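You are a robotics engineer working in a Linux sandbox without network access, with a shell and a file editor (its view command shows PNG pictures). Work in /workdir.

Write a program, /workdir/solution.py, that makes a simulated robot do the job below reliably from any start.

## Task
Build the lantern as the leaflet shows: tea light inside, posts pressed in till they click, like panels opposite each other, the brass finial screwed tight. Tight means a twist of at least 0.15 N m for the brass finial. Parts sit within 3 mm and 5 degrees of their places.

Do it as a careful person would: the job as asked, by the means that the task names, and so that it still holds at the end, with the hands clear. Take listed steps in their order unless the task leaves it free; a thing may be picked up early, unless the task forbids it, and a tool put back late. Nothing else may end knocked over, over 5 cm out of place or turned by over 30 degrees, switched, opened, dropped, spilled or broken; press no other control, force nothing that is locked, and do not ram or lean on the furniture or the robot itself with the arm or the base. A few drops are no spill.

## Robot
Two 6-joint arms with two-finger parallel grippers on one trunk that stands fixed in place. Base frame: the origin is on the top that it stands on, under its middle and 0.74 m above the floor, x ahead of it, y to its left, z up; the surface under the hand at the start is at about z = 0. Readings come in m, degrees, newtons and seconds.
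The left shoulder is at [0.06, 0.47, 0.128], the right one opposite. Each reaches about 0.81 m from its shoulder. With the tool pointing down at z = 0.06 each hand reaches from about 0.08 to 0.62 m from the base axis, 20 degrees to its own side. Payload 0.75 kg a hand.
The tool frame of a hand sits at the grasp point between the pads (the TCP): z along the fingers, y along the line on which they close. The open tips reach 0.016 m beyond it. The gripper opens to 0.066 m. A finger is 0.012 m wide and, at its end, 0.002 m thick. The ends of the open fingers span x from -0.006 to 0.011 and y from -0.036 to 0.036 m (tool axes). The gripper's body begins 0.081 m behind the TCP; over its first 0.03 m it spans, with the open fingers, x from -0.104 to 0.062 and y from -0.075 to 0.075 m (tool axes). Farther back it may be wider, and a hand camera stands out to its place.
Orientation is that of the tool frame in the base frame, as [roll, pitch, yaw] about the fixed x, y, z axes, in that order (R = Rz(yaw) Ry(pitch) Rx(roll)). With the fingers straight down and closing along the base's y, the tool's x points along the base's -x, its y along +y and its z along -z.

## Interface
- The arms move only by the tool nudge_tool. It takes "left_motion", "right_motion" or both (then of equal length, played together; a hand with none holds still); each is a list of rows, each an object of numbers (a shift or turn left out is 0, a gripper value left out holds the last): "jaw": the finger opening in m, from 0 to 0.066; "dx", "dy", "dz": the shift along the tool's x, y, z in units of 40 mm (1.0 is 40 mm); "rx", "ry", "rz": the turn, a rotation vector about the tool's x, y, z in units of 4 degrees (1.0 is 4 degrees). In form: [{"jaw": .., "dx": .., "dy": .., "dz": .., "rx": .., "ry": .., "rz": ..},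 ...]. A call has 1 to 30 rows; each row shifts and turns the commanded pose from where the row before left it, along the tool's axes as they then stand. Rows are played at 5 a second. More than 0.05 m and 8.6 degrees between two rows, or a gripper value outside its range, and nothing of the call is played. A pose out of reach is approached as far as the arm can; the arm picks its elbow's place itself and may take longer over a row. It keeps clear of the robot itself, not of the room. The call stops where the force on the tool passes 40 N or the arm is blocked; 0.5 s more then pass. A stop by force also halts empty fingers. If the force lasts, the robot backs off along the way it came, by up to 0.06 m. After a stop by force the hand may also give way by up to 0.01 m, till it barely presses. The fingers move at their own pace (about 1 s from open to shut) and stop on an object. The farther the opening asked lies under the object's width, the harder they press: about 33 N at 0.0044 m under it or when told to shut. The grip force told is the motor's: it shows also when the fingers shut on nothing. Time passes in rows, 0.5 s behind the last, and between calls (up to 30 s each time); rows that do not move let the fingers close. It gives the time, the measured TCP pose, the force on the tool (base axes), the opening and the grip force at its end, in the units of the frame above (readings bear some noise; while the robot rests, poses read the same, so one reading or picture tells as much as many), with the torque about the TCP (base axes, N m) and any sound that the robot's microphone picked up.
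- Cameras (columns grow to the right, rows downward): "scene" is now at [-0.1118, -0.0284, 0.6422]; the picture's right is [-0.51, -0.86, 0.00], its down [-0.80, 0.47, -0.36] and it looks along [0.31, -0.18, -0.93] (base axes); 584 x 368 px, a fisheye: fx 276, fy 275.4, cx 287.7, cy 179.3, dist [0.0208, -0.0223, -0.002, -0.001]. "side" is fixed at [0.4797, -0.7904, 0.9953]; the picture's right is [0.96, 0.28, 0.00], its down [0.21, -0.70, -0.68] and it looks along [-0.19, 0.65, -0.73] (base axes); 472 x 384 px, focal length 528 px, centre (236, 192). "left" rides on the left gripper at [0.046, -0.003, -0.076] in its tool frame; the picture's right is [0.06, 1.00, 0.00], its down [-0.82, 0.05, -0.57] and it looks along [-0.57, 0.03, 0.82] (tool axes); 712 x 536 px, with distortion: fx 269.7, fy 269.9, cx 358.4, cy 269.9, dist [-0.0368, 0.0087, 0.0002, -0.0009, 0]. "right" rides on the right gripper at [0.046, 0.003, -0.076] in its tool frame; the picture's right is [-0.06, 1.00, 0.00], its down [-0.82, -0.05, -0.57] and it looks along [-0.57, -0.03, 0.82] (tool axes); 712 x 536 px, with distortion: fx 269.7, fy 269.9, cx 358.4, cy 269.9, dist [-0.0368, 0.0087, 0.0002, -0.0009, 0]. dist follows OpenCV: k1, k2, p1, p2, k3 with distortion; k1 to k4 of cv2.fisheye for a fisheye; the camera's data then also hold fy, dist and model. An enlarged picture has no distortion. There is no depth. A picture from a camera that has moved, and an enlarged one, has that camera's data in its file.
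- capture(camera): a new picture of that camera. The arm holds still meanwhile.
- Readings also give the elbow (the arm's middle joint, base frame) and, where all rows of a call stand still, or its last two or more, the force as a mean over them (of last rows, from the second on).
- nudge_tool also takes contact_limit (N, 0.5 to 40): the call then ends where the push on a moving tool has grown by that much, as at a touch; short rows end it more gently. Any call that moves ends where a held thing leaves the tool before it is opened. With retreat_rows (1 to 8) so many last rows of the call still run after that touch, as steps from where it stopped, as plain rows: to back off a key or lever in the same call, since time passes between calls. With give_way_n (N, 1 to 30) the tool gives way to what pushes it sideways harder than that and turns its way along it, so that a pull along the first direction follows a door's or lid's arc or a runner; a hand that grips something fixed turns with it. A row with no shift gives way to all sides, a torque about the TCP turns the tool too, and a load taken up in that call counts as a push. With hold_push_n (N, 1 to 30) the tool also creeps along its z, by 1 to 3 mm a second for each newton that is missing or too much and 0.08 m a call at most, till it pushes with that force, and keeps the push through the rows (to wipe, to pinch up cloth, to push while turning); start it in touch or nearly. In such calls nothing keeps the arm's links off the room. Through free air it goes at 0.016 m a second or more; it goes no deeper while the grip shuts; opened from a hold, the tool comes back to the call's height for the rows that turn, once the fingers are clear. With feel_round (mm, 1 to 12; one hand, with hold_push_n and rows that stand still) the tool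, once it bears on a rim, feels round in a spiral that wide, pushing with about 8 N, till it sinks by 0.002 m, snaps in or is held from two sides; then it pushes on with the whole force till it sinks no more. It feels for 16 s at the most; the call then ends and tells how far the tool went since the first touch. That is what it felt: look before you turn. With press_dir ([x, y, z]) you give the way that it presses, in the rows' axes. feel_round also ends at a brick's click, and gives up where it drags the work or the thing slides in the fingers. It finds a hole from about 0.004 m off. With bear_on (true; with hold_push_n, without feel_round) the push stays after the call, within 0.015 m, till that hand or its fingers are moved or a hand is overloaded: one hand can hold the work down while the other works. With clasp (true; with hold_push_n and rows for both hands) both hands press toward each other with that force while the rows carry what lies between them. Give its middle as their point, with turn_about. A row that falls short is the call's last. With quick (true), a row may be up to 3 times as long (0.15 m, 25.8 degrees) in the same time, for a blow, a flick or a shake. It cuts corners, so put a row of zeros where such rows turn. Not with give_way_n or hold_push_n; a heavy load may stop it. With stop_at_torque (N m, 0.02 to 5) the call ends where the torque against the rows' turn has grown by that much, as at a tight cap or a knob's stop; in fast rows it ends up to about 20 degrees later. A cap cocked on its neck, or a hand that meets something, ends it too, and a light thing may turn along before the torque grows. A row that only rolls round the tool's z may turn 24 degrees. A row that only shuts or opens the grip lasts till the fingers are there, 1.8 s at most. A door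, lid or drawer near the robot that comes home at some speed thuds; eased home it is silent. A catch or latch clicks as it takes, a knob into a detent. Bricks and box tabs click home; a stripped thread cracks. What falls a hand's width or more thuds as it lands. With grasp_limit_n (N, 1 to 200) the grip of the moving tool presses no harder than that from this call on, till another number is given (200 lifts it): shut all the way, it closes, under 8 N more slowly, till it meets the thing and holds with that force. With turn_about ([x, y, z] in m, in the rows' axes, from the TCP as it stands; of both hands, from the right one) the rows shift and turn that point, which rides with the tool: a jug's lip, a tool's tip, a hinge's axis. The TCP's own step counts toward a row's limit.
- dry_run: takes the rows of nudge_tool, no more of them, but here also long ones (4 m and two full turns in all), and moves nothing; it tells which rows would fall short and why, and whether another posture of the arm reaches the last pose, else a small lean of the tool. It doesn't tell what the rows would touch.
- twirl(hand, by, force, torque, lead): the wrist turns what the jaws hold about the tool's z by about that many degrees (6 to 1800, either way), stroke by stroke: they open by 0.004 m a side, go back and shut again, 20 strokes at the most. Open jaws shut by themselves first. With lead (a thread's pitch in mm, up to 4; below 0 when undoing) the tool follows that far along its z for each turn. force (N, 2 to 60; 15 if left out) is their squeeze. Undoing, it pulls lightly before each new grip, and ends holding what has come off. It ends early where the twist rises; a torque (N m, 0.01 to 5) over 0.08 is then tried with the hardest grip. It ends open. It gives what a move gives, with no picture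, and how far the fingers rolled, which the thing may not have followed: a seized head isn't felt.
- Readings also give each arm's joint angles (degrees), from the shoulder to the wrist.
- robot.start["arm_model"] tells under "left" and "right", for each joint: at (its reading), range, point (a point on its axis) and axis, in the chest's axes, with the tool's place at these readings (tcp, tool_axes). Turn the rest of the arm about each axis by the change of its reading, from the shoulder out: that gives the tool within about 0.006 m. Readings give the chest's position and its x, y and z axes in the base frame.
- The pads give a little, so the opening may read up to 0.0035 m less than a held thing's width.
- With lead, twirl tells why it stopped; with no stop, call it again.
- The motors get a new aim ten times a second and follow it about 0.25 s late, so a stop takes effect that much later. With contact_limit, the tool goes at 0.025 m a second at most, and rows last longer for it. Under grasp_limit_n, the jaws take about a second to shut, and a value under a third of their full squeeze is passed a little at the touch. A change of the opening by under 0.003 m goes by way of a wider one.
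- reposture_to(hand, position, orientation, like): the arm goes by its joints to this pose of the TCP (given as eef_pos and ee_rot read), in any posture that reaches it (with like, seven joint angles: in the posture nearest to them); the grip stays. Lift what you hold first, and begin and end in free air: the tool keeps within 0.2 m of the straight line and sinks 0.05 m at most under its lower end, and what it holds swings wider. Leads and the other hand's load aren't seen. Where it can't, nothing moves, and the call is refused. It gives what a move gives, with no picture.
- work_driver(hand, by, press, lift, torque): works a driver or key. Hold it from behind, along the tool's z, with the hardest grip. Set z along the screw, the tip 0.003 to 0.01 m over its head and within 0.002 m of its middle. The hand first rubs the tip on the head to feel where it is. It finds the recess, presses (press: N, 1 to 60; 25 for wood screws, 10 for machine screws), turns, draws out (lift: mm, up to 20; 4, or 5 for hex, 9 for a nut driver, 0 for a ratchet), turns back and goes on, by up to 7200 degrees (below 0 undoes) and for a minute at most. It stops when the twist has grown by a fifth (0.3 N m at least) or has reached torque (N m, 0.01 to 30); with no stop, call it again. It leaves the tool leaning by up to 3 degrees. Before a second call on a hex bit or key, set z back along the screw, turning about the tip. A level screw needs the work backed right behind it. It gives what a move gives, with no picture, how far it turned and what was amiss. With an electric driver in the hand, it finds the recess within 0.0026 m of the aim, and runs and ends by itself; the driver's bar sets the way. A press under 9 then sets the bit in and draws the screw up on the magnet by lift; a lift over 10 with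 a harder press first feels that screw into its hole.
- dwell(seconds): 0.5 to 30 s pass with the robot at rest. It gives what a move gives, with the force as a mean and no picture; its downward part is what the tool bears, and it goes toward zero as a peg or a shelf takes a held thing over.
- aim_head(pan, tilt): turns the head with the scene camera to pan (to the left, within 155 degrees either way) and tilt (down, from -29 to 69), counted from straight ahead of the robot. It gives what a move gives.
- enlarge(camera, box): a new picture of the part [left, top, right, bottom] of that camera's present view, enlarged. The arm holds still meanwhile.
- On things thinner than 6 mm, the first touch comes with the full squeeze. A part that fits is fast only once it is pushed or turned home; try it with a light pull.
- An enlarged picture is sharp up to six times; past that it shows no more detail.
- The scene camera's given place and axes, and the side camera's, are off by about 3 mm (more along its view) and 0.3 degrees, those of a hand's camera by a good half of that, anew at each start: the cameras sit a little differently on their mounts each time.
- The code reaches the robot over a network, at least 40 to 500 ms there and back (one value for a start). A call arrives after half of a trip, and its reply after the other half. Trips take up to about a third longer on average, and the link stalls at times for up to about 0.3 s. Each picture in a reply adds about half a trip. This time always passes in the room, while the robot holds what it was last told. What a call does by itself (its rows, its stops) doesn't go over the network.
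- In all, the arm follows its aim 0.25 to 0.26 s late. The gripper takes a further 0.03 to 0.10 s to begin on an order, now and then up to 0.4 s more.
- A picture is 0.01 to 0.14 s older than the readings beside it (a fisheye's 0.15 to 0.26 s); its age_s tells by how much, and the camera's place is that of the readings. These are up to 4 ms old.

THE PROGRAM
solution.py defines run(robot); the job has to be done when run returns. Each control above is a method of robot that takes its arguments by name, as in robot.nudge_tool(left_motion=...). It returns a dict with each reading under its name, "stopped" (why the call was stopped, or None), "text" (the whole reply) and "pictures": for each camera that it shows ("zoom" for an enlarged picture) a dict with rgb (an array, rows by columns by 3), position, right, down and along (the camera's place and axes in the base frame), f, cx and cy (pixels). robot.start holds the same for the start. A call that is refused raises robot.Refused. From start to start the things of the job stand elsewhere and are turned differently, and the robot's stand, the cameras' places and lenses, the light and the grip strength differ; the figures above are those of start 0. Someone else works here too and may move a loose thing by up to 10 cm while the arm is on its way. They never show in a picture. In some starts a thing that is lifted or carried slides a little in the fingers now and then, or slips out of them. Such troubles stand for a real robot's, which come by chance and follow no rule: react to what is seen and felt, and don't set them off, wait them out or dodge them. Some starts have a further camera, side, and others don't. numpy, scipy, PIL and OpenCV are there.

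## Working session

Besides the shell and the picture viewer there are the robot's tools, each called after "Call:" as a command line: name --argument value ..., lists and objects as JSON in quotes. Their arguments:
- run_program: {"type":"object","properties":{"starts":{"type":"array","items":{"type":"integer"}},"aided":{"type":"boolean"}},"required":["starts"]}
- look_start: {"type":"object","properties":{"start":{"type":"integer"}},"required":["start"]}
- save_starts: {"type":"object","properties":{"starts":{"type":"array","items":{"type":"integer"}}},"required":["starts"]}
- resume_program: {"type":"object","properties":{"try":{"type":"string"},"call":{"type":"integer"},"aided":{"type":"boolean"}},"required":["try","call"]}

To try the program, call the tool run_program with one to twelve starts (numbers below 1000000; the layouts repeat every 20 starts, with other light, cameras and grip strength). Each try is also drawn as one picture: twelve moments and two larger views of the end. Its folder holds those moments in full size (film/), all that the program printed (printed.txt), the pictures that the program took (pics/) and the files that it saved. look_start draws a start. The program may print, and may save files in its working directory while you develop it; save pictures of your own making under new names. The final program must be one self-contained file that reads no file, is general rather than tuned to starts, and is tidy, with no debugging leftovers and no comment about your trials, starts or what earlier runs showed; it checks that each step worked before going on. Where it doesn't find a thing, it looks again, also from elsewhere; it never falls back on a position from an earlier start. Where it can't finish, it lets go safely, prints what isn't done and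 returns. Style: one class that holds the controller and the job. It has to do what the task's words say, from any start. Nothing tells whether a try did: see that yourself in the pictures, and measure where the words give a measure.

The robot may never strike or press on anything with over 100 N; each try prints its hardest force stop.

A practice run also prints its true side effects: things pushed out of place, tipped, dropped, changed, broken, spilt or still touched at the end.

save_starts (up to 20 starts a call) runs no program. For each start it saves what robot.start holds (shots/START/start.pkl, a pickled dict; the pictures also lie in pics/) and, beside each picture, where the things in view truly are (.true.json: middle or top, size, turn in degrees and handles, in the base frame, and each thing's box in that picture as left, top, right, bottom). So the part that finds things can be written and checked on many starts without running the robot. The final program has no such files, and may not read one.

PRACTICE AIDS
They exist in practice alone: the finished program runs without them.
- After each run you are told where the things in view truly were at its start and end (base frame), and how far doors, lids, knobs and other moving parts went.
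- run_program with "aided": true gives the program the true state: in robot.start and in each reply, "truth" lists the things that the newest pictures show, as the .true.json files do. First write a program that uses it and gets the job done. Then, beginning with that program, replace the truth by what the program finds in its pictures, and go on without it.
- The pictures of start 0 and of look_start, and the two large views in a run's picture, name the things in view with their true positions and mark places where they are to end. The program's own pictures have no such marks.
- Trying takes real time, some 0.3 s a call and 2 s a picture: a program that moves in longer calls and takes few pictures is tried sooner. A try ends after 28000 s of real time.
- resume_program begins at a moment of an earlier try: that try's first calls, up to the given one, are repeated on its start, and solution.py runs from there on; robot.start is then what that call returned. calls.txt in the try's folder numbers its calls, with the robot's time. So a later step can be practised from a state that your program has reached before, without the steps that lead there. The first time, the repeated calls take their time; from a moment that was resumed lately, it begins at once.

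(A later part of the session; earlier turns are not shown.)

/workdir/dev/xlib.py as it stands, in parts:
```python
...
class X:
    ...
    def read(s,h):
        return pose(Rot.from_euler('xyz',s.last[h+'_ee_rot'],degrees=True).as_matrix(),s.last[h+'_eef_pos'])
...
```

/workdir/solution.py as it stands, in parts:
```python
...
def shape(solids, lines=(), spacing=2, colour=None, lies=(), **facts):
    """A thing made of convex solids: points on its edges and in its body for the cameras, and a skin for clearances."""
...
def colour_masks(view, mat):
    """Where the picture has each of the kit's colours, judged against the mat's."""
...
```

Call:
run_program --starts '[918,1000,1003,1005,1007,1009,1011,1012,1014,1016,1017,1018]'

```text
start 918: the program ran to its end; ended at 1074 s after 645 calls; force stops 0; side effects: none; picture: runs/044_start918/film.png
truly, at the start (base frame, m): battery tea light middle [0.05, 0.203, 0.025], turned 64.0 degrees; copper tree panel middle [0.108, -0.25, 0.061], turned -90.0 degrees; gold sunburst panel middle [0.16, -0.25, 0.061], turned -90.0 degrees; copper tree panel middle [0.212, -0.25, 0.061], turned -90.0 degrees; gold sunburst panel middle [0.264, -0.25, 0.061], turned -90.0 degrees; lantern roof middle [0.287, 0.177, 0.038], turned -87.0 degrees; copper roof step middle [0.319, -0.183, 0.015], turned 64.0 degrees; black roof step middle [0.031, -0.131, 0.006], turned -49.0 degrees; grooved post middle [0.115, 0.125, 0.071], turned -90.0 degrees; grooved post middle [0.17, 0.125, 0.071], turned -90.0 degrees; grooved post middle [0.115, 0.18, 0.071], turned -90.0 degrees; grooved post middle [0.17, 0.18, 0.071], turned -90.0 degrees; brass finial middle [0.152, -0.165, 0.027], turned -94.0 degrees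; lantern leaflet middle [0.481, -0.035, 0.133], turned -90.0 degrees; lantern project board middle [0.215, -0.045, 0.015], turned -90.0 degrees; lantern base middle [0.165, -0.045, 0.02], turned -90.0 degrees
truly, at the end (base frame, m): battery tea light middle [0.165, -0.046, 0.041], turned 135.0 degrees; copper tree panel middle [0.165, 0.003, 0.083], turned 179.0 degrees; gold sunburst panel middle [0.213, -0.045, 0.083], turned -91.0 degrees; copper tree panel middle [0.164, -0.093, 0.083], turned 179.0 degrees; gold sunburst panel middle [0.117, -0.045, 0.083], turned -91.0 degrees; lantern roof middle [0.165, -0.045, 0.165], turned -91.0 degrees; copper roof step middle [0.165, -0.044, 0.164], turned 89.0 degrees; black roof step middle [0.165, -0.044, 0.176], turned 179.0 degrees; grooved post middle [0.213, -0.093, 0.083], turned -90.0 degrees; grooved post middle [0.117, -0.093, 0.083], turned -90.0 degrees; grooved post middle [0.213, 0.003, 0.083], turned 180.0 degrees; grooved post middle [0.117, 0.003, 0.083], turned -90.0 degrees; brass finial middle [0.165, -0.045, 0.2], turned -53.0 degrees; blue t-shirt middle [0.309, -0.459, 0.038]; red t-shirt middle [0.3, 0.379, 0.039]; grey shirt tray middle [0.305, -0.465, 0.025], turned -90.0 degrees
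The lantern is built, its posts have clicked, and its finial took 0.19 N m.

start 1000: the program ran to its end; ended at 1095 s after 565 calls; force stops 0; side effects: none; picture: runs/044_start1000/film.png
truly, at the start (base frame, m): battery tea light middle [0.275, 0.234, 0.029], turned -39.0 degrees; copper tree panel middle [0.208, -0.25, 0.061], turned -90.0 degrees; gold sunburst panel middle [0.26, -0.25, 0.061], turned -90.0 degrees; copper tree panel middle [0.312, -0.25, 0.061], turned -90.0 degrees; gold sunburst panel middle [0.364, -0.25, 0.061], turned -90.0 degrees; lantern roof middle [0.402, 0.165, 0.038], turned -179.0 degrees; copper roof step middle [0.434, -0.092, 0.015], turned -108.0 degrees; black roof step middle [0.403, -0.208, 0.015], turned -126.0 degrees; grooved post middle [0.215, 0.125, 0.071], turned -90.0 degrees; grooved post middle [0.27, 0.125, 0.071], turned -90.0 degrees; grooved post middle [0.215, 0.18, 0.071], turned -90.0 degrees; grooved post middle [0.27, 0.18, 0.071], turned -90.0 degrees; brass finial middle [0.139, -0.082, 0.018], turned -174.0 degrees; lantern project board middle [0.315, -0.045, 0.015], turned -90.0 degrees; lantern base middle [0.265, -0.045, 0.02], turned -90.0 degrees; lantern leaflet middle [0.579, -0.036, 0.133], turned -90.0 degrees
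truly, at the end (base frame, m): battery tea light middle [0.265, -0.046, 0.041], turned -10.0 degrees; copper tree panel middle [0.266, 0.003, 0.083], turned 179.0 degrees; gold sunburst panel middle [0.313, -0.045, 0.083], turned -91.0 degrees; copper tree panel middle [0.265, -0.093, 0.083], turned 179.0 degrees; gold sunburst panel middle [0.217, -0.044, 0.083], turned -91.0 degrees; lantern roof middle [0.265, -0.045, 0.165], turned 89.0 degrees; copper roof step middle [0.265, -0.045, 0.164], turned -91.0 degrees; black roof step middle [0.265, -0.044, 0.176], turned 179.0 degrees; grooved post middle [0.313, -0.093, 0.083], turned -90.0 degrees; grooved post middle [0.217, -0.093, 0.083], turned -90.0 degrees; grooved post middle [0.313, 0.003, 0.083], turned 180.0 degrees; grooved post middle [0.217, 0.003, 0.083], turned -90.0 degrees; brass finial middle [0.265, -0.045, 0.2], turned 61.0 degrees; blue t-shirt middle [0.409, -0.459, 0.038]; red t-shirt middle [0.4, 0.379, 0.039]; grey shirt tray middle [0.405, -0.465, 0.025], turned -90.0 degrees
The lantern is built, its posts have clicked, and its finial took 0.21 N m.

start 1003: the program ran to its end; ended at 1264 s after 652 calls; force stops 0; side effects: none; picture: runs/044_start1003/film.png
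truly, at the start (base frame, m): battery tea light middle [0.416, -0.076, 0.029], turned 41.0 degrees; copper tree panel middle [0.208, -0.25, 0.061], turned -90.0 degrees; gold sunburst panel middle [0.26, -0.25, 0.061], turned -90.0 degrees; copper tree panel middle [0.312, -0.25, 0.061], turned -90.0 degrees; gold sunburst panel middle [0.364, -0.25, 0.061], turned -90.0 degrees; lantern roof middle [0.376, 0.122, 0.038], turned 8.0 degrees; copper roof step middle [0.388, 0.0, 0.015], turned -118.0 degrees; black roof step middle [0.401, -0.242, 0.015], turned -169.0 degrees; grooved post middle [0.215, 0.125, 0.071], turned -90.0 degrees; grooved post middle [0.27, 0.125, 0.071], turned -90.0 degrees; grooved post middle [0.215, 0.18, 0.071], turned -90.0 degrees; grooved post middle [0.27, 0.18, 0.071], turned -90.0 degrees; brass finial middle [0.398, -0.332, 0.027], turned -35.0 degrees; lantern base middle [0.265, -0.045, 0.02], turned -90.0 degrees; lantern project board middle [0.315, -0.045, 0.015], turned -90.0 degrees; lantern leaflet middle [0.575, -0.045, 0.133], turned -90.0 degrees
truly, at the end (base frame, m): battery tea light middle [0.265, -0.045, 0.041], turned 53.0 degrees; copper tree panel middle [0.264, 0.002, 0.083], turned -180.0 degrees; gold sunburst panel middle [0.312, -0.046, 0.083], turned -90.0 degrees; copper tree panel middle [0.264, -0.094, 0.083], turned 180.0 degrees; gold sunburst panel middle [0.216, -0.046, 0.083], turned -90.0 degrees; lantern roof middle [0.265, -0.045, 0.165], turned 0.0 degrees; copper roof step middle [0.265, -0.045, 0.164], turned -90.0 degrees; black roof step middle [0.264, -0.045, 0.176], turned 89.0 degrees; grooved post middle [0.312, -0.093, 0.083], turned -90.0 degrees; grooved post middle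 [0.216, -0.094, 0.083], turned -90.0 degrees; grooved post middle [0.312, 0.003, 0.083], turned -180.0 degrees; grooved post middle [0.216, 0.002, 0.083], turned -90.0 degrees; brass finial middle [0.265, -0.045, 0.2], turned -48.0 degrees; blue t-shirt middle [0.409, -0.459, 0.038]; red t-shirt middle [0.4, 0.379, 0.039]; grey shirt tray middle [0.405, -0.465, 0.025], turned -90.0 degrees
The lantern is built, its posts have clicked, and its finial took 0.27 N m.

start 1005: the program ran to its end; ended at 1077 s after 637 calls; force stops 0; side effects: none; picture: runs/044_start1005/film.png
truly, at the start (base frame, m): battery tea light middle [0.179, 0.159, 0.029], turned -71.0 degrees; copper tree panel middle [0.158, -0.15, 0.061], turned -90.0 degrees; gold sunburst panel middle [0.21, -0.15, 0.061], turned -90.0 degrees; copper tree panel middle [0.262, -0.15, 0.061], turned -90.0 degrees; gold sunburst panel middle [0.314, -0.15, 0.061], turned -90.0 degrees; lantern roof middle [0.337, 0.277, 0.038], turned -87.0 degrees; copper roof step middle [0.346, -0.062, 0.015], turned 165.0 degrees; black roof step middle [0.394, 0.006, 0.015], turned 160.0 degrees; grooved post middle [0.165, 0.225, 0.071], turned -90.0 degrees; grooved post middle [0.22, 0.225, 0.071], turned -90.0 degrees; grooved post middle [0.165, 0.28, 0.071], turned -90.0 degrees; grooved post middle [0.22, 0.28, 0.071], turned -90.0 degrees; brass finial middle [0.205, -0.234, 0.027], turned -147.0 degrees; lantern leaflet middle [0.525, 0.055, 0.133], turned -90.0 degrees; lantern project board middle [0.265, 0.055, 0.015], turned -90.0 degrees; lantern base middle [0.215, 0.055, 0.02], turned -90.0 degrees
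truly, at the end (base frame, m): battery tea light middle [0.216, 0.056, 0.041], turned -85.0 degrees; copper tree panel middle [0.216, 0.103, 0.083], turned 0.0 degrees; gold sunburst panel middle [0.264, 0.055, 0.083], turned -90.0 degrees; copper tree panel middle [0.217, 0.008, 0.083], turned -180.0 degrees; gold sunburst panel middle [0.168, 0.056, 0.083], turned -90.0 degrees; lantern roof middle [0.216, 0.056, 0.165], turned -90.0 degrees; copper roof step middle [0.217, 0.056, 0.164], turned 179.0 degrees; black roof step middle [0.216, 0.055, 0.176], turned 179.0 degrees; grooved post middle [0.264, 0.104, 0.083], turned -180.0 degrees; grooved post middle [0.168, 0.103, 0.083], turned -90.0 degrees; grooved post middle [0.168, 0.007, 0.083], turned -90.0 degrees; grooved post middle [0.264, 0.008, 0.083], turned -90.0 degrees; brass finial middle [0.216, 0.056, 0.2], turned 93.0 degrees; red t-shirt middle [0.35, 0.479, 0.039]; blue t-shirt middle [0.359, -0.36, 0.038]; grey shirt tray middle [0.355, -0.365, 0.025], turned -90.0 degrees
The lantern is built, its posts have clicked, and its finial took 0.23 N m.

start 1007: the program ran to its end; ended at 1100 s after 647 calls; force stops 0; side effects: none; picture: runs/044_start1007/film.png
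truly, at the start (base frame, m): battery tea light middle [0.336, 0.116, 0.029], turned -64.0 degrees; copper tree panel middle [0.258, -0.2, 0.061], turned -90.0 degrees; gold sunburst panel middle [0.31, -0.2, 0.061], turned -90.0 degrees; copper tree panel middle [0.362, -0.2, 0.061], turned -90.0 degrees; gold sunburst panel middle [0.414, -0.2, 0.061], turned -90.0 degrees; lantern roof middle [0.437, 0.227, 0.038], turned -87.0 degrees; copper roof step middle [0.2, -0.097, 0.012], turned -68.0 degrees; black roof step middle [0.235, 0.107, 0.015], turned 38.0 degrees; grooved post middle [0.265, 0.175, 0.071], turned -90.0 degrees; grooved post middle [0.32, 0.175, 0.071], turned -90.0 degrees; grooved post middle [0.265, 0.23, 0.071], turned -90.0 degrees; grooved post middle [0.32, 0.23, 0.071], turned -90.0 degrees; brass finial middle [0.177, -0.157, 0.009], turned 98.0 degrees; lantern base middle [0.315, 0.005, 0.02], turned -90.0 degrees; lantern project board middle [0.365, 0.005, 0.015], turned -90.0 degrees; blue t-shirt middle [0.459, -0.41, 0.038]
truly, at the end (base frame, m): battery tea light middle [0.315, 0.006, 0.041], turned -80.0 degrees; copper tree panel middle [0.316, 0.053, 0.083], turned -1.0 degrees; gold sunburst panel middle [0.363, 0.005, 0.083], turned -91.0 degrees; copper tree panel middle [0.315, -0.043, 0.083], turned 179.0 degrees; gold sunburst panel middle [0.267, 0.006, 0.083], turned -91.0 degrees; lantern roof middle [0.315, 0.005, 0.165], turned 179.0 degrees; copper roof step middle [0.315, 0.005, 0.164], turned -1.0 degrees; black roof step middle [0.316, 0.005, 0.176], turned -1.0 degrees; grooved post middle [0.363, 0.053, 0.083], turned 180.0 degrees; grooved post middle [0.267, 0.053, 0.083], turned -90.0 degrees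; grooved post middle [0.363, -0.043, 0.083], turned -90.0 degrees; grooved post middle [0.267, -0.043, 0.083], turned -90.0 degrees; brass finial middle [0.315, 0.005, 0.2], turned 95.0 degrees; red t-shirt middle [0.45, 0.429, 0.039]; blue t-shirt middle [0.459, -0.41, 0.038]; grey shirt tray middle [0.455, -0.415, 0.025], turned -90.0 degrees
The lantern is built, its posts have clicked, and its finial took 0.24 N m.

start 1009: the program ran to its end; ended at 1104 s after 605 calls; force stops 0; side effects: none; picture: runs/044_start1009/film.png
truly, at the start (base frame, m): battery tea light middle [0.149, -0.069, 0.025], turned -149.0 degrees; copper tree panel middle [0.208, -0.15, 0.061], turned -90.0 degrees; gold sunburst panel middle [0.26, -0.15, 0.061], turned -90.0 degrees; copper tree panel middle [0.312, -0.15, 0.061], turned -90.0 degrees; gold sunburst panel middle [0.364, -0.15, 0.061], turned -90.0 degrees; lantern roof middle [0.37, 0.252, 0.038], turned -1.0 degrees; copper roof step middle [0.438, 0.062, 0.015], turned -1.0 degrees; black roof step middle [0.203, 0.334, 0.015], turned 51.0 degrees; grooved post middle [0.215, 0.225, 0.071], turned -90.0 degrees; grooved post middle [0.27, 0.225, 0.071], turned -90.0 degrees; grooved post middle [0.215, 0.28, 0.071], turned -90.0 degrees; grooved post middle [0.27, 0.28, 0.071], turned -90.0 degrees; brass finial middle [0.451, -0.191, 0.027], turned 152.0 degrees; lantern base middle [0.265, 0.055, 0.02], turned -90.0 degrees; lantern project board middle [0.315, 0.055, 0.015], turned -90.0 degrees; lantern leaflet middle [0.581, 0.068, 0.133], turned -90.0 degrees
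truly, at the end (base frame, m): battery tea light middle [0.265, 0.056, 0.041], turned 134.0 degrees; copper tree panel middle [0.265, 0.103, 0.083], turned -1.0 degrees; gold sunburst panel middle [0.313, 0.055, 0.083], turned -91.0 degrees; copper tree panel middle [0.264, 0.007, 0.083], turned 180.0 degrees; gold sunburst panel middle [0.217, 0.055, 0.083], turned -91.0 degrees; lantern roof middle [0.265, 0.055, 0.165], turned -90.0 degrees; copper roof step middle [0.265, 0.055, 0.164], turned -90.0 degrees; black roof step middle [0.264, 0.055, 0.176], turned -1.0 degrees; grooved post middle [0.313, 0.103, 0.083], turned 180.0 degrees; grooved post middle [0.217, 0.103, 0.083], turned -90.0 degrees; grooved post middle [0.313, 0.007, 0.083], turned -90.0 degrees; grooved post middle [0.217, 0.007, 0.083], turned -90.0 degrees; brass finial middle [0.265, 0.055, 0.2], turned -158.0 degrees; red t-shirt middle [0.4, 0.479, 0.039]; blue t-shirt middle [0.409, -0.359, 0.038]; white shirt tray middle [0.405, 0.475, 0.025], turned -90.0 degrees
The lantern is built, its posts have clicked, and its finial took 0.28 N m.

start 1011: the program ran to its end; ended at 1246 s after 627 calls; force stops 0; side effects: none; picture: runs/044_start1011/film.png
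truly, at the start (base frame, m): battery tea light middle [0.359, -0.111, 0.029], turned 45.0 degrees; copper tree panel middle [0.258, -0.2, 0.061], turned -90.0 degrees; gold sunburst panel middle [0.31, -0.2, 0.061], turned -90.0 degrees; copper tree panel middle [0.362, -0.2, 0.061], turned -90.0 degrees; gold sunburst panel middle [0.414, -0.2, 0.061], turned -90.0 degrees; lantern roof middle [0.437, 0.227, 0.038], turned -87.0 degrees; copper roof step middle [0.418, -0.043, 0.015], turned -94.0 degrees; black roof step middle [0.466, -0.202, 0.015], turned -153.0 degrees; grooved post middle [0.265, 0.175, 0.071], turned -90.0 degrees; grooved post middle [0.32, 0.175, 0.071], turned -90.0 degrees; grooved post middle [0.265, 0.23, 0.071], turned -90.0 degrees; grooved post middle [0.32, 0.23, 0.071], turned -90.0 degrees; brass finial middle [0.098, -0.186, 0.018], turned -168.0 degrees; lantern base middle [0.315, 0.005, 0.02], turned -90.0 degrees; lantern project board middle [0.365, 0.005, 0.015], turned -90.0 degrees; blue t-shirt middle [0.459, -0.409, 0.038]
truly, at the end (base frame, m): battery tea light middle [0.317, -0.001, 0.041], turned 145.0 degrees; copper tree panel middle [0.321, 0.048, 0.083], turned -4.0 degrees; gold sunburst panel middle [0.366, -0.004, 0.083], turned -94.0 degrees; copper tree panel middle [0.314, -0.048, 0.083], turned 175.0 degrees; gold sunburst panel middle [0.27, 0.003, 0.083], turned -94.0 degrees; lantern roof middle [0.318, 0.0, 0.165], turned 176.0 degrees; copper roof step middle [0.317, 0.0, 0.164], turned -4.0 degrees; black roof step middle [0.317, 0.0, 0.176], turned -95.0 degrees; grooved post middle [0.267, -0.045, 0.083], turned 176.0 degrees; grooved post middle [0.273, 0.051, 0.083], turned 176.0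 degrees; grooved post middle [0.362, -0.052, 0.083], turned 176.0 degrees; grooved post middle [0.369, 0.044, 0.083], turned -94.0 degrees; brass finial middle [0.318, 0.0, 0.2], turned 71.0 degrees; red t-shirt middle [0.45, 0.429, 0.039]; blue t-shirt middle [0.459, -0.409, 0.038]; white shirt tray middle [0.455, 0.425, 0.025], turned -90.0 degrees
The lantern is built, its posts have clicked, and its finial took 0.26 N m.

start 1012: the program ran to its end; ended at 946 s after 586 calls; force stops 0; side effects: none; picture: runs/044_start1012/film.png
truly, at the start (base frame, m): battery tea light middle [0.098, 0.114, 0.024], turned -135.0 degrees; copper tree panel middle [0.158, -0.15, 0.061], turned -90.0 degrees; gold sunburst panel middle [0.21, -0.15, 0.061], turned -90.0 degrees; copper tree panel middle [0.262, -0.15, 0.061], turned -90.0 degrees; gold sunburst panel middle [0.314, -0.15, 0.061], turned -90.0 degrees; lantern roof middle [0.337, 0.277, 0.038], turned -87.0 degrees; copper roof step middle [0.113, -0.173, 0.015], turned -53.0 degrees; black roof step middle [0.138, 0.348, 0.015], turned -118.0 degrees; grooved post middle [0.165, 0.225, 0.071], turned -90.0 degrees; grooved post middle [0.22, 0.225, 0.071], turned -90.0 degrees; grooved post middle [0.165, 0.28, 0.071], turned -90.0 degrees; grooved post middle [0.22, 0.28, 0.071], turned -90.0 degrees; brass finial middle [0.174, 0.187, 0.027], turned -10.0 degrees; lantern project board middle [0.265, 0.055, 0.015], turned -90.0 degrees; lantern base middle [0.215, 0.055, 0.02], turned -90.0 degrees; lantern leaflet middle [0.529, 0.077, 0.133], turned -91.0 degrees
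truly, at the end (base frame, m): battery tea light middle [0.216, 0.054, 0.041], turned -76.0 degrees; copper tree panel middle [0.215, 0.103, 0.083], turned -1.0 degrees; gold sunburst panel middle [0.263, 0.054, 0.083], turned -91.0 degrees; copper tree panel middle [0.215, 0.007, 0.083], turned 179.0 degrees; gold sunburst panel middle [0.167, 0.055, 0.083], turned -91.0 degrees; lantern roof middle [0.215, 0.055, 0.165], turned 179.0 degrees; copper roof step middle [0.215, 0.055, 0.164], turned -1.0 degrees; black roof step middle [0.215, 0.055, 0.176], turned -91.0 degrees; grooved post middle [0.263, 0.103, 0.083], turned 180.0 degrees; grooved post middle [0.167, 0.103, 0.083], turned -90.0 degrees; grooved post middle [0.167, 0.007, 0.083], turned -90.0 degrees; grooved post middle [0.263, 0.007, 0.083], turned -91.0 degrees; brass finial middle [0.215, 0.055, 0.2], turned 146.0 degrees; red t-shirt middle [0.35, 0.479, 0.039]; blue t-shirt middle [0.359, -0.36, 0.038]; white shirt tray middle [0.355, 0.475, 0.025], turned -90.0 degrees
The lantern is built, its posts have clicked, and its finial took 0.21 N m.

start 1014: the program ran to its end; ended at 1101 s after 661 calls; force stops 0; side effects: none; picture: runs/044_start1014/film.png
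truly, at the start (base frame, m): battery tea light middle [0.316, -0.054, 0.029], turned 127.0 degrees; copper tree panel middle [0.208, -0.15, 0.061], turned -90.0 degrees; gold sunburst panel middle [0.26, -0.15, 0.061], turned -90.0 degrees; copper tree panel middle [0.312, -0.15, 0.061], turned -90.0 degrees; gold sunburst panel middle [0.364, -0.15, 0.061], turned -90.0 degrees; lantern roof middle [0.387, 0.277, 0.038], turned -87.0 degrees; copper roof step middle [0.082, -0.13, 0.006], turned -33.0 degrees; black roof step middle [0.38, 0.102, 0.015], turned -118.0 degrees; grooved post middle [0.215, 0.225, 0.071], turned -90.0 degrees; grooved post middle [0.27, 0.225, 0.071], turned -90.0 degrees; grooved post middle [0.215, 0.28, 0.071], turned -90.0 degrees; grooved post middle [0.27, 0.28, 0.071], turned -90.0 degrees; brass finial middle [0.427, -0.197, 0.027], turned 3.0 degrees; blue t-shirt middle [0.409, -0.359, 0.038]; lantern base middle [0.265, 0.055, 0.02], turned -90.0 degrees; lantern project board middle [0.315, 0.055, 0.015], turned -90.0 degrees
truly, at the end (base frame, m): battery tea light middle [0.266, 0.055, 0.041], turned 129.0 degrees; copper tree panel middle [0.265, 0.103, 0.083], turned -1.0 degrees; gold sunburst panel middle [0.313, 0.055, 0.083], turned -91.0 degrees; copper tree panel middle [0.265, 0.007, 0.083], turned 180.0 degrees; gold sunburst panel middle [0.217, 0.055, 0.083], turned -91.0 degrees; lantern roof middle [0.265, 0.055, 0.165], turned 179.0 degrees; copper roof step middle [0.265, 0.055, 0.164], turned -1.0 degrees; black roof step middle [0.266, 0.055, 0.176], turned -91.0 degrees; grooved post middle [0.217, 0.007, 0.083], turned 179.0 degrees; grooved post middle [0.217, 0.103, 0.083], turned 180.0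 degrees; grooved post middle [0.313, 0.007, 0.083], turned 180.0 degrees; grooved post middle [0.313, 0.103, 0.083], turned -90.0 degrees; brass finial middle [0.265, 0.055, 0.2], turned -83.0 degrees; red t-shirt middle [0.4, 0.479, 0.039]; blue t-shirt middle [0.409, -0.359, 0.038]; white shirt tray middle [0.405, 0.475, 0.025], turned -90.0 degrees
The lantern is built, its posts have clicked, and its finial took 0.18 N m.

start 1016: the program ran to its end; ended at 1205 s after 648 calls; force stops 0; side effects: none; picture: runs/044_start1016/film.png
truly, at the start (base frame, m): battery tea light middle [0.218, 0.335, 0.029], turned -122.0 degrees; copper tree panel middle [0.158, -0.15, 0.061], turned -90.0 degrees; gold sunburst panel middle [0.21, -0.15, 0.061], turned -90.0 degrees; copper tree panel middle [0.262, -0.15, 0.061], turned -90.0 degrees; gold sunburst panel middle [0.314, -0.15, 0.061], turned -90.0 degrees; lantern roof middle [0.337, 0.277, 0.038], turned -87.0 degrees; copper roof step middle [0.172, -0.051, 0.015], turned -97.0 degrees; black roof step middle [0.393, 0.157, 0.015], turned -22.0 degrees; grooved post middle [0.165, 0.225, 0.071], turned -90.0 degrees; grooved post middle [0.22, 0.225, 0.071], turned -90.0 degrees; grooved post middle [0.165, 0.28, 0.071], turned -90.0 degrees; grooved post middle [0.22, 0.28, 0.071], turned -90.0 degrees; brass finial middle [0.075, 0.021, 0.009], turned 36.0 degrees; blue t-shirt middle [0.359, -0.36, 0.038]; grey shirt tray middle [0.355, -0.365, 0.025], turned -90.0 degrees; red t-shirt middle [0.35, 0.479, 0.039]
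truly, at the end (base frame, m): battery tea light middle [0.216, 0.053, 0.041], turned -73.0 degrees; copper tree panel middle [0.215, 0.102, 0.083], turned -1.0 degrees; gold sunburst panel middle [0.263, 0.053, 0.083], turned -91.0 degrees; copper tree panel middle [0.215, 0.006, 0.083], turned 179.0 degrees; gold sunburst panel middle [0.167, 0.054, 0.083], turned -91.0 degrees; lantern roof middle [0.215, 0.054, 0.165], turned -91.0 degrees; copper roof step middle [0.215, 0.054, 0.164], turned -91.0 degrees; black roof step middle [0.215, 0.054, 0.176], turned -91.0 degrees; grooved post middle [0.263, 0.102, 0.083], turned 179.0 degrees; grooved post middle [0.167, 0.102, 0.083], turned -91.0 degrees; grooved post middle [0.167, 0.006, 0.083], turned -90.0 degrees; grooved post middle [0.263, 0.006, 0.083], turned -90.0 degrees; brass finial middle [0.215, 0.054, 0.2], turned 128.0 degrees; red t-shirt middle [0.35, 0.479, 0.039]; blue t-shirt middle [0.359, -0.36, 0.038]; white shirt tray middle [0.355, 0.475, 0.025], turned -90.0 degrees
The lantern is built, its posts have clicked, and its finial took 0.24 N m.

start 1017: the program ran to its end; ended at 615 s after 330 calls; force stops 0; side effects: none; picture: runs/044_start1017/film.png
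truly, at the start (base frame, m): battery tea light middle [0.168, 0.154, 0.029], turned 153.0 degrees; copper tree panel middle [0.208, -0.2, 0.061], turned -90.0 degrees; gold sunburst panel middle [0.26, -0.2, 0.061], turned -90.0 degrees; copper tree panel middle [0.312, -0.2, 0.061], turned -90.0 degrees; gold sunburst panel middle [0.364, -0.2, 0.061], turned -90.0 degrees; lantern roof middle [0.387, 0.227, 0.038], turned -87.0 degrees; copper roof step middle [0.272, 0.115, 0.015], turned -153.0 degrees; black roof step middle [0.365, -0.002, 0.015], turned 165.0 degrees; grooved post middle [0.215, 0.175, 0.071], turned -90.0 degrees; grooved post middle [0.27, 0.175, 0.071], turned -90.0 degrees; grooved post middle [0.215, 0.23, 0.071], turned -90.0 degrees; grooved post middle [0.27, 0.23, 0.071], turned -90.0 degrees; brass finial middle [0.356, 0.1, 0.027], turned 0.0 degrees; lantern project board middle [0.315, 0.005, 0.015], turned -90.0 degrees; lantern base middle [0.265, 0.005, 0.02], turned -90.0 degrees; lantern leaflet middle [0.575, 0.005, 0.133], turned -90.0 degrees
truly, at the end (base frame, m): battery tea light middle [0.265, 0.005, 0.041], turned 94.0 degrees; copper tree panel middle [0.264, 0.053, 0.083], turned 0.0 degrees; gold sunburst panel middle [0.312, 0.005, 0.083], turned -90.0 degrees; copper tree panel middle [0.264, -0.042, 0.083], turned 180.0 degrees; gold sunburst panel middle [0.364, -0.2, 0.061], turned -90.0 degrees; lantern roof middle [0.387, 0.227, 0.038], turned -87.0 degrees; copper roof step middle [0.085, -0.133, 0.006], turned -29.0 degrees; black roof step middle [0.105, 0.064, 0.006], turned 89.0 degrees; grooved post middle [0.313, 0.053, 0.083], turned 180.0 degrees; grooved post middle [0.217, 0.054, 0.083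], turned -90.0 degrees; grooved post middle [0.312, -0.043, 0.083], turned -90.0 degrees; grooved post middle [0.216, -0.042, 0.083], turned -90.0 degrees; brass finial middle [0.356, 0.1, 0.027], turned 0.0 degrees; red t-shirt middle [0.4, 0.429, 0.039]; blue t-shirt middle [0.409, -0.41, 0.038]; grey shirt tray middle [0.405, -0.415, 0.025], turned -90.0 degrees
Stopped: the copper step is nowhere to be seen.
Not done: fitting the sunburst panel, fitting the roof, fitting the copper step, fitting the black step, fitting the finial, clicking every post home, tightening the finial.

start 1018: the program ran to its end; ended at 992 s after 572 calls; force stops 0; side effects: none; picture: runs/044_start1018/film.png
truly, at the start (base frame, m): battery tea light middle [0.05, 0.203, 0.025], turned 64.0 degrees; copper tree panel middle [0.108, -0.25, 0.061], turned -90.0 degrees; gold sunburst panel middle [0.16, -0.25, 0.061], turned -90.0 degrees; copper tree panel middle [0.212, -0.25, 0.061], turned -90.0 degrees; gold sunburst panel middle [0.264, -0.25, 0.061], turned -90.0 degrees; lantern roof middle [0.287, 0.177, 0.038], turned -87.0 degrees; copper roof step middle [0.319, -0.183, 0.015], turned 64.0 degrees; black roof step middle [0.031, -0.131, 0.006], turned -49.0 degrees; grooved post middle [0.115, 0.125, 0.071], turned -90.0 degrees; grooved post middle [0.17, 0.125, 0.071], turned -90.0 degrees; grooved post middle [0.115, 0.18, 0.071], turned -90.0 degrees; grooved post middle [0.17, 0.18, 0.071], turned -90.0 degrees; brass finial middle [0.152, -0.165, 0.027], turned -94.0 degrees; lantern leaflet middle [0.481, -0.035, 0.133], turned -90.0 degrees; lantern project board middle [0.215, -0.045, 0.015], turned -90.0 degrees; lantern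 base middle [0.165, -0.045, 0.02], turned -90.0 degrees
truly, at the end (base frame, m): battery tea light middle [0.165, -0.046, 0.041], turned 136.0 degrees; copper tree panel middle [0.165, 0.003, 0.083], turned 180.0 degrees; gold sunburst panel middle [0.213, -0.045, 0.083], turned -90.0 degrees; copper tree panel middle [0.165, -0.093, 0.083], turned 180.0 degrees; gold sunburst panel middle [0.117, -0.045, 0.083], turned -90.0 degrees; lantern roof middle [0.165, -0.045, 0.165], turned -90.0 degrees; copper roof step middle [0.165, -0.044, 0.164], turned 90.0 degrees; black roof step middle [0.165, -0.045, 0.176], turned 180.0 degrees; grooved post middle [0.213, -0.093, 0.083], turned -90.0 degrees; grooved post middle [0.117, -0.093, 0.083], turned -90.0 degrees; grooved post middle [0.213, 0.003, 0.083], turned -180.0 degrees; grooved post middle [0.117, 0.003, 0.083], turned -180.0 degrees; brass finial middle [0.165, -0.045, 0.2], turned -57.0 degrees; red t-shirt middle [0.3, 0.379, 0.039]; blue t-shirt middle [0.309, -0.459, 0.038]; grey shirt tray middle [0.305, -0.465, 0.025], turned -90.0 degrees
The lantern is built, its posts have clicked, and its finial took 0.21 N m.
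```

```bash
cd /workdir; python3 - <<'E'
from PIL import Image, ImageDraw
import glob,os
ds=sorted(glob.glob('runs/044_start*'),key=lambda d:int(d.split('start')[1]))
S=Image.new('RGB',(4*420,3*300))
for i,d in enumerate(ds):
    im=Image.open(glob.glob(d+'/film/11_*.png')[0]).convert('RGB'); w,h=im.size
    im=im.crop((int(w*.25),int(h*.22),int(w*.75),int(h*.82))).resize((420,300),Image.LANCZOS)
    ImageDraw.Draw(im).text((4,4),d.split('start')[1],fill=(255,0,0)); S.paste(im,((i%4)*420,(i//4)*300))
S.save('out/ends_044.png')
ps=sorted(glob.glob('runs/044_start1017/pics/*zoom.png'))[-12:]
S=Image.new('RGB',(1600,1200))
for i,p in enumerate(ps):
    im=Image.open(p).convert('RGB'); im.thumbnail((400,400)); ImageDraw.Draw(im).text((4,4),os.path.basename(p),fill=(255,255,0)); S.paste(im,((i%4)*400,(i//4)*400))
S.save('out/s1017.png')
E
grep -n "def find(" -A23 solution.py; grep -n "def keep_track" -A9 solution.py; cat runs/043_start917/calls.txt | awk '{ $1=$2=$3=""; print }' | sort | uniq -c
```

```text
1141:    def find(self, name, views=()):
1142-        """Finds a part in these pictures, else in new ones of the scene camera, else from above all over the table."""
1143-        part, views = self.parts[name], list(views)
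1144-        last, part.pose = np.zeros(3) if part.pose is None else part.pose[:3, 3], None
1145-        spots = sorted(LOOKOUTS, key=lambda spot: np.linalg.norm(spot - last) * last.any())
1146-        peered = []
1147-        for attempt in range(len(spots) + 4):
1148-            seen = self.search(name, views) if views else None
1149-            spot = carry(seen.pose, part.shape.middle) if seen else None
1150-            fresh = seen and seen.share > 0.3 and all(np.linalg.norm(spot - old) > 0.03 for old in peered)
1151-            if seen and seen.there and not (fresh and (seen.points < 200 or lean_of(seen.pose) > LYING)):
1152-                part.pose = seen.pose
1153-                return
1154-            if fresh:
1155-                peered.append(spot)
1156-                views += self.peer(spot)
1157-            elif attempt == 0:
1158-                self.make_room()
1159-                views += self.scene_views()
1160-            elif spots:
1161-                views += self.peer(spots.pop(0))
1162-        raise Unfinished(f"the {name} is nowhere to be seen")
1163-
1164-    def within_reach(self, hand, tool):
1214:    def keep_track(self):
1215-        """Looks whether the loose parts are still where they were, and finds those that aren't."""
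1216-        view = self.overview()
1217-        for name in self.loose_parts():
1218-            seen = self.measure(name, self.parts[name].pose, doubt((1, 1, 0.3), (0.3, 0.3, 1)), [view])
1219-            if not seen.there and (seen.share < 0.25 or (name == "roof" and seen.points > 100)):
1220-                self.find(name)
1221-
1222-    # ------------------------------------------------------------------------ planning grips
1223-
      1    aim_head
      1    capture
    163    enlarge
    509    nudge_tool
```

View /workdir/out/ends_044.png

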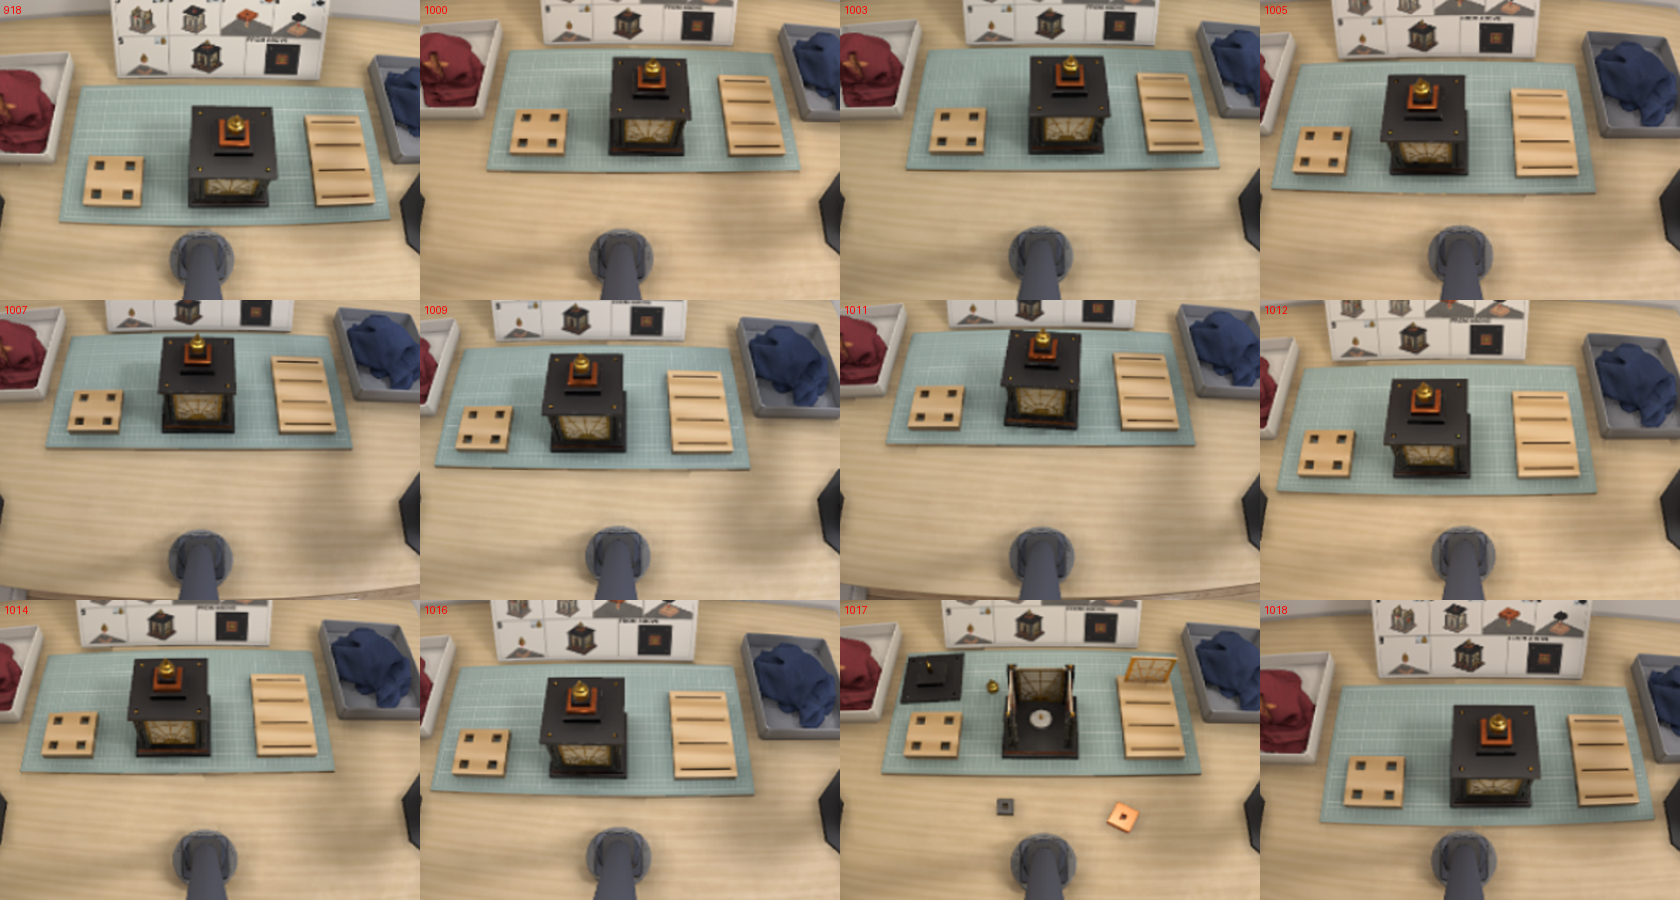

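View /workdir/out/s1017.png

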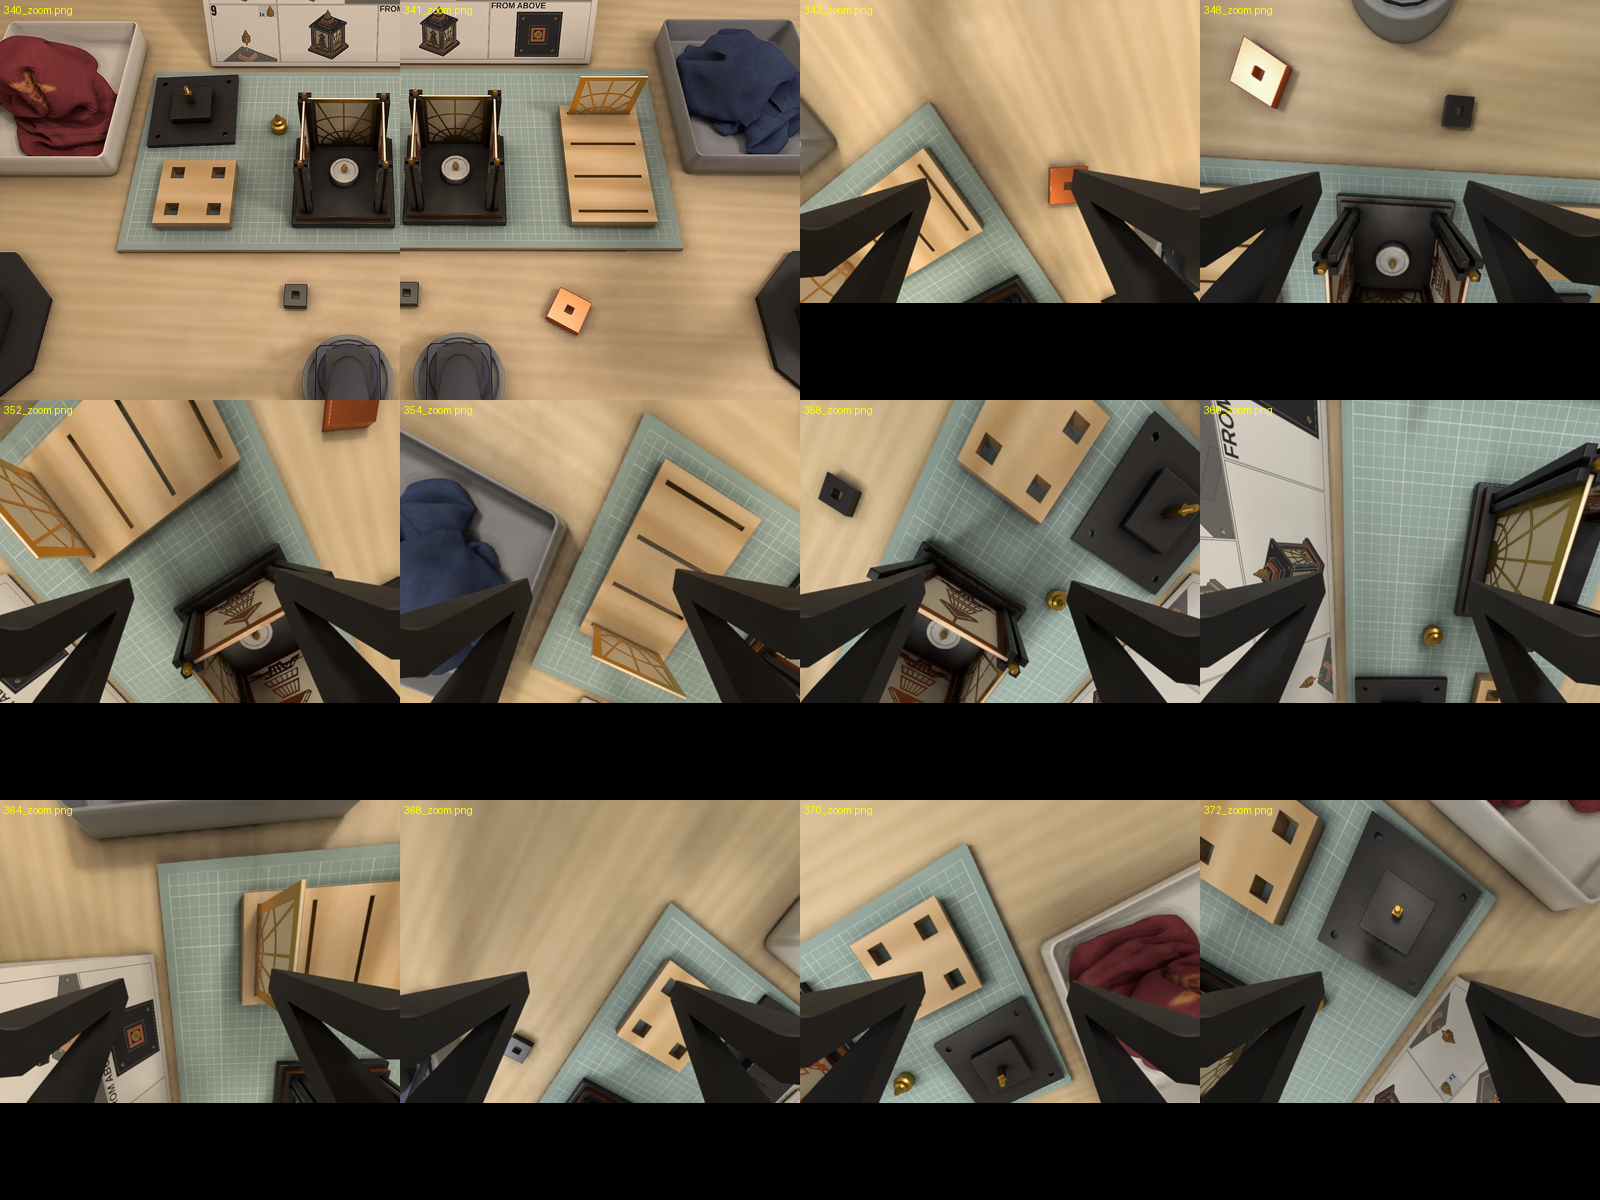

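```bash
cd /workdir; python3 - <<'E'
from PIL import Image
exec(open('solution.py').read())
for n,step,mat in ((341,(169,311),(135,225)),(348,(60,70),(330,185))):
    rgb=np.array(Image.open(f'runs/044_start1017/pics/{n}_zoom.png').convert('RGB')); k=rgb.shape[1]/400
    def box(a,p,r): x,y,r=int(p[0]*k),int(p[1]*k),int(r*k); return a[y-r:y+r,x-r:x+r]
    m=np.median(np.log(box(rgb,mat,7).reshape(-1,3)+8.0),0)
    print(n,'top colour',np.median(box(rgb,step,12).reshape(-1,3),0),'share taken for copper',round(float(box(colour_masks(SimpleNamespace(rgb=rgb),m)['copper'],step,12).mean()),2))
E
cmp solution.py runs/044_start1018/solution.py && echo "solution.py is the file that was run"
```

```text
341 top colour [253. 182. 121.] share taken for copper 0.11
348 top colour [247.  242.  205.5] share taken for copper 0.21
solution.py is the file that was run
```

```bash
cd /workdir; cmp solution.py runs/044_start1018/solution.py && echo "solution.py is the file that was run"; python3 -m py_compile solution.py && echo compiles
```

```text
solution.py is the file that was run
compiles
```

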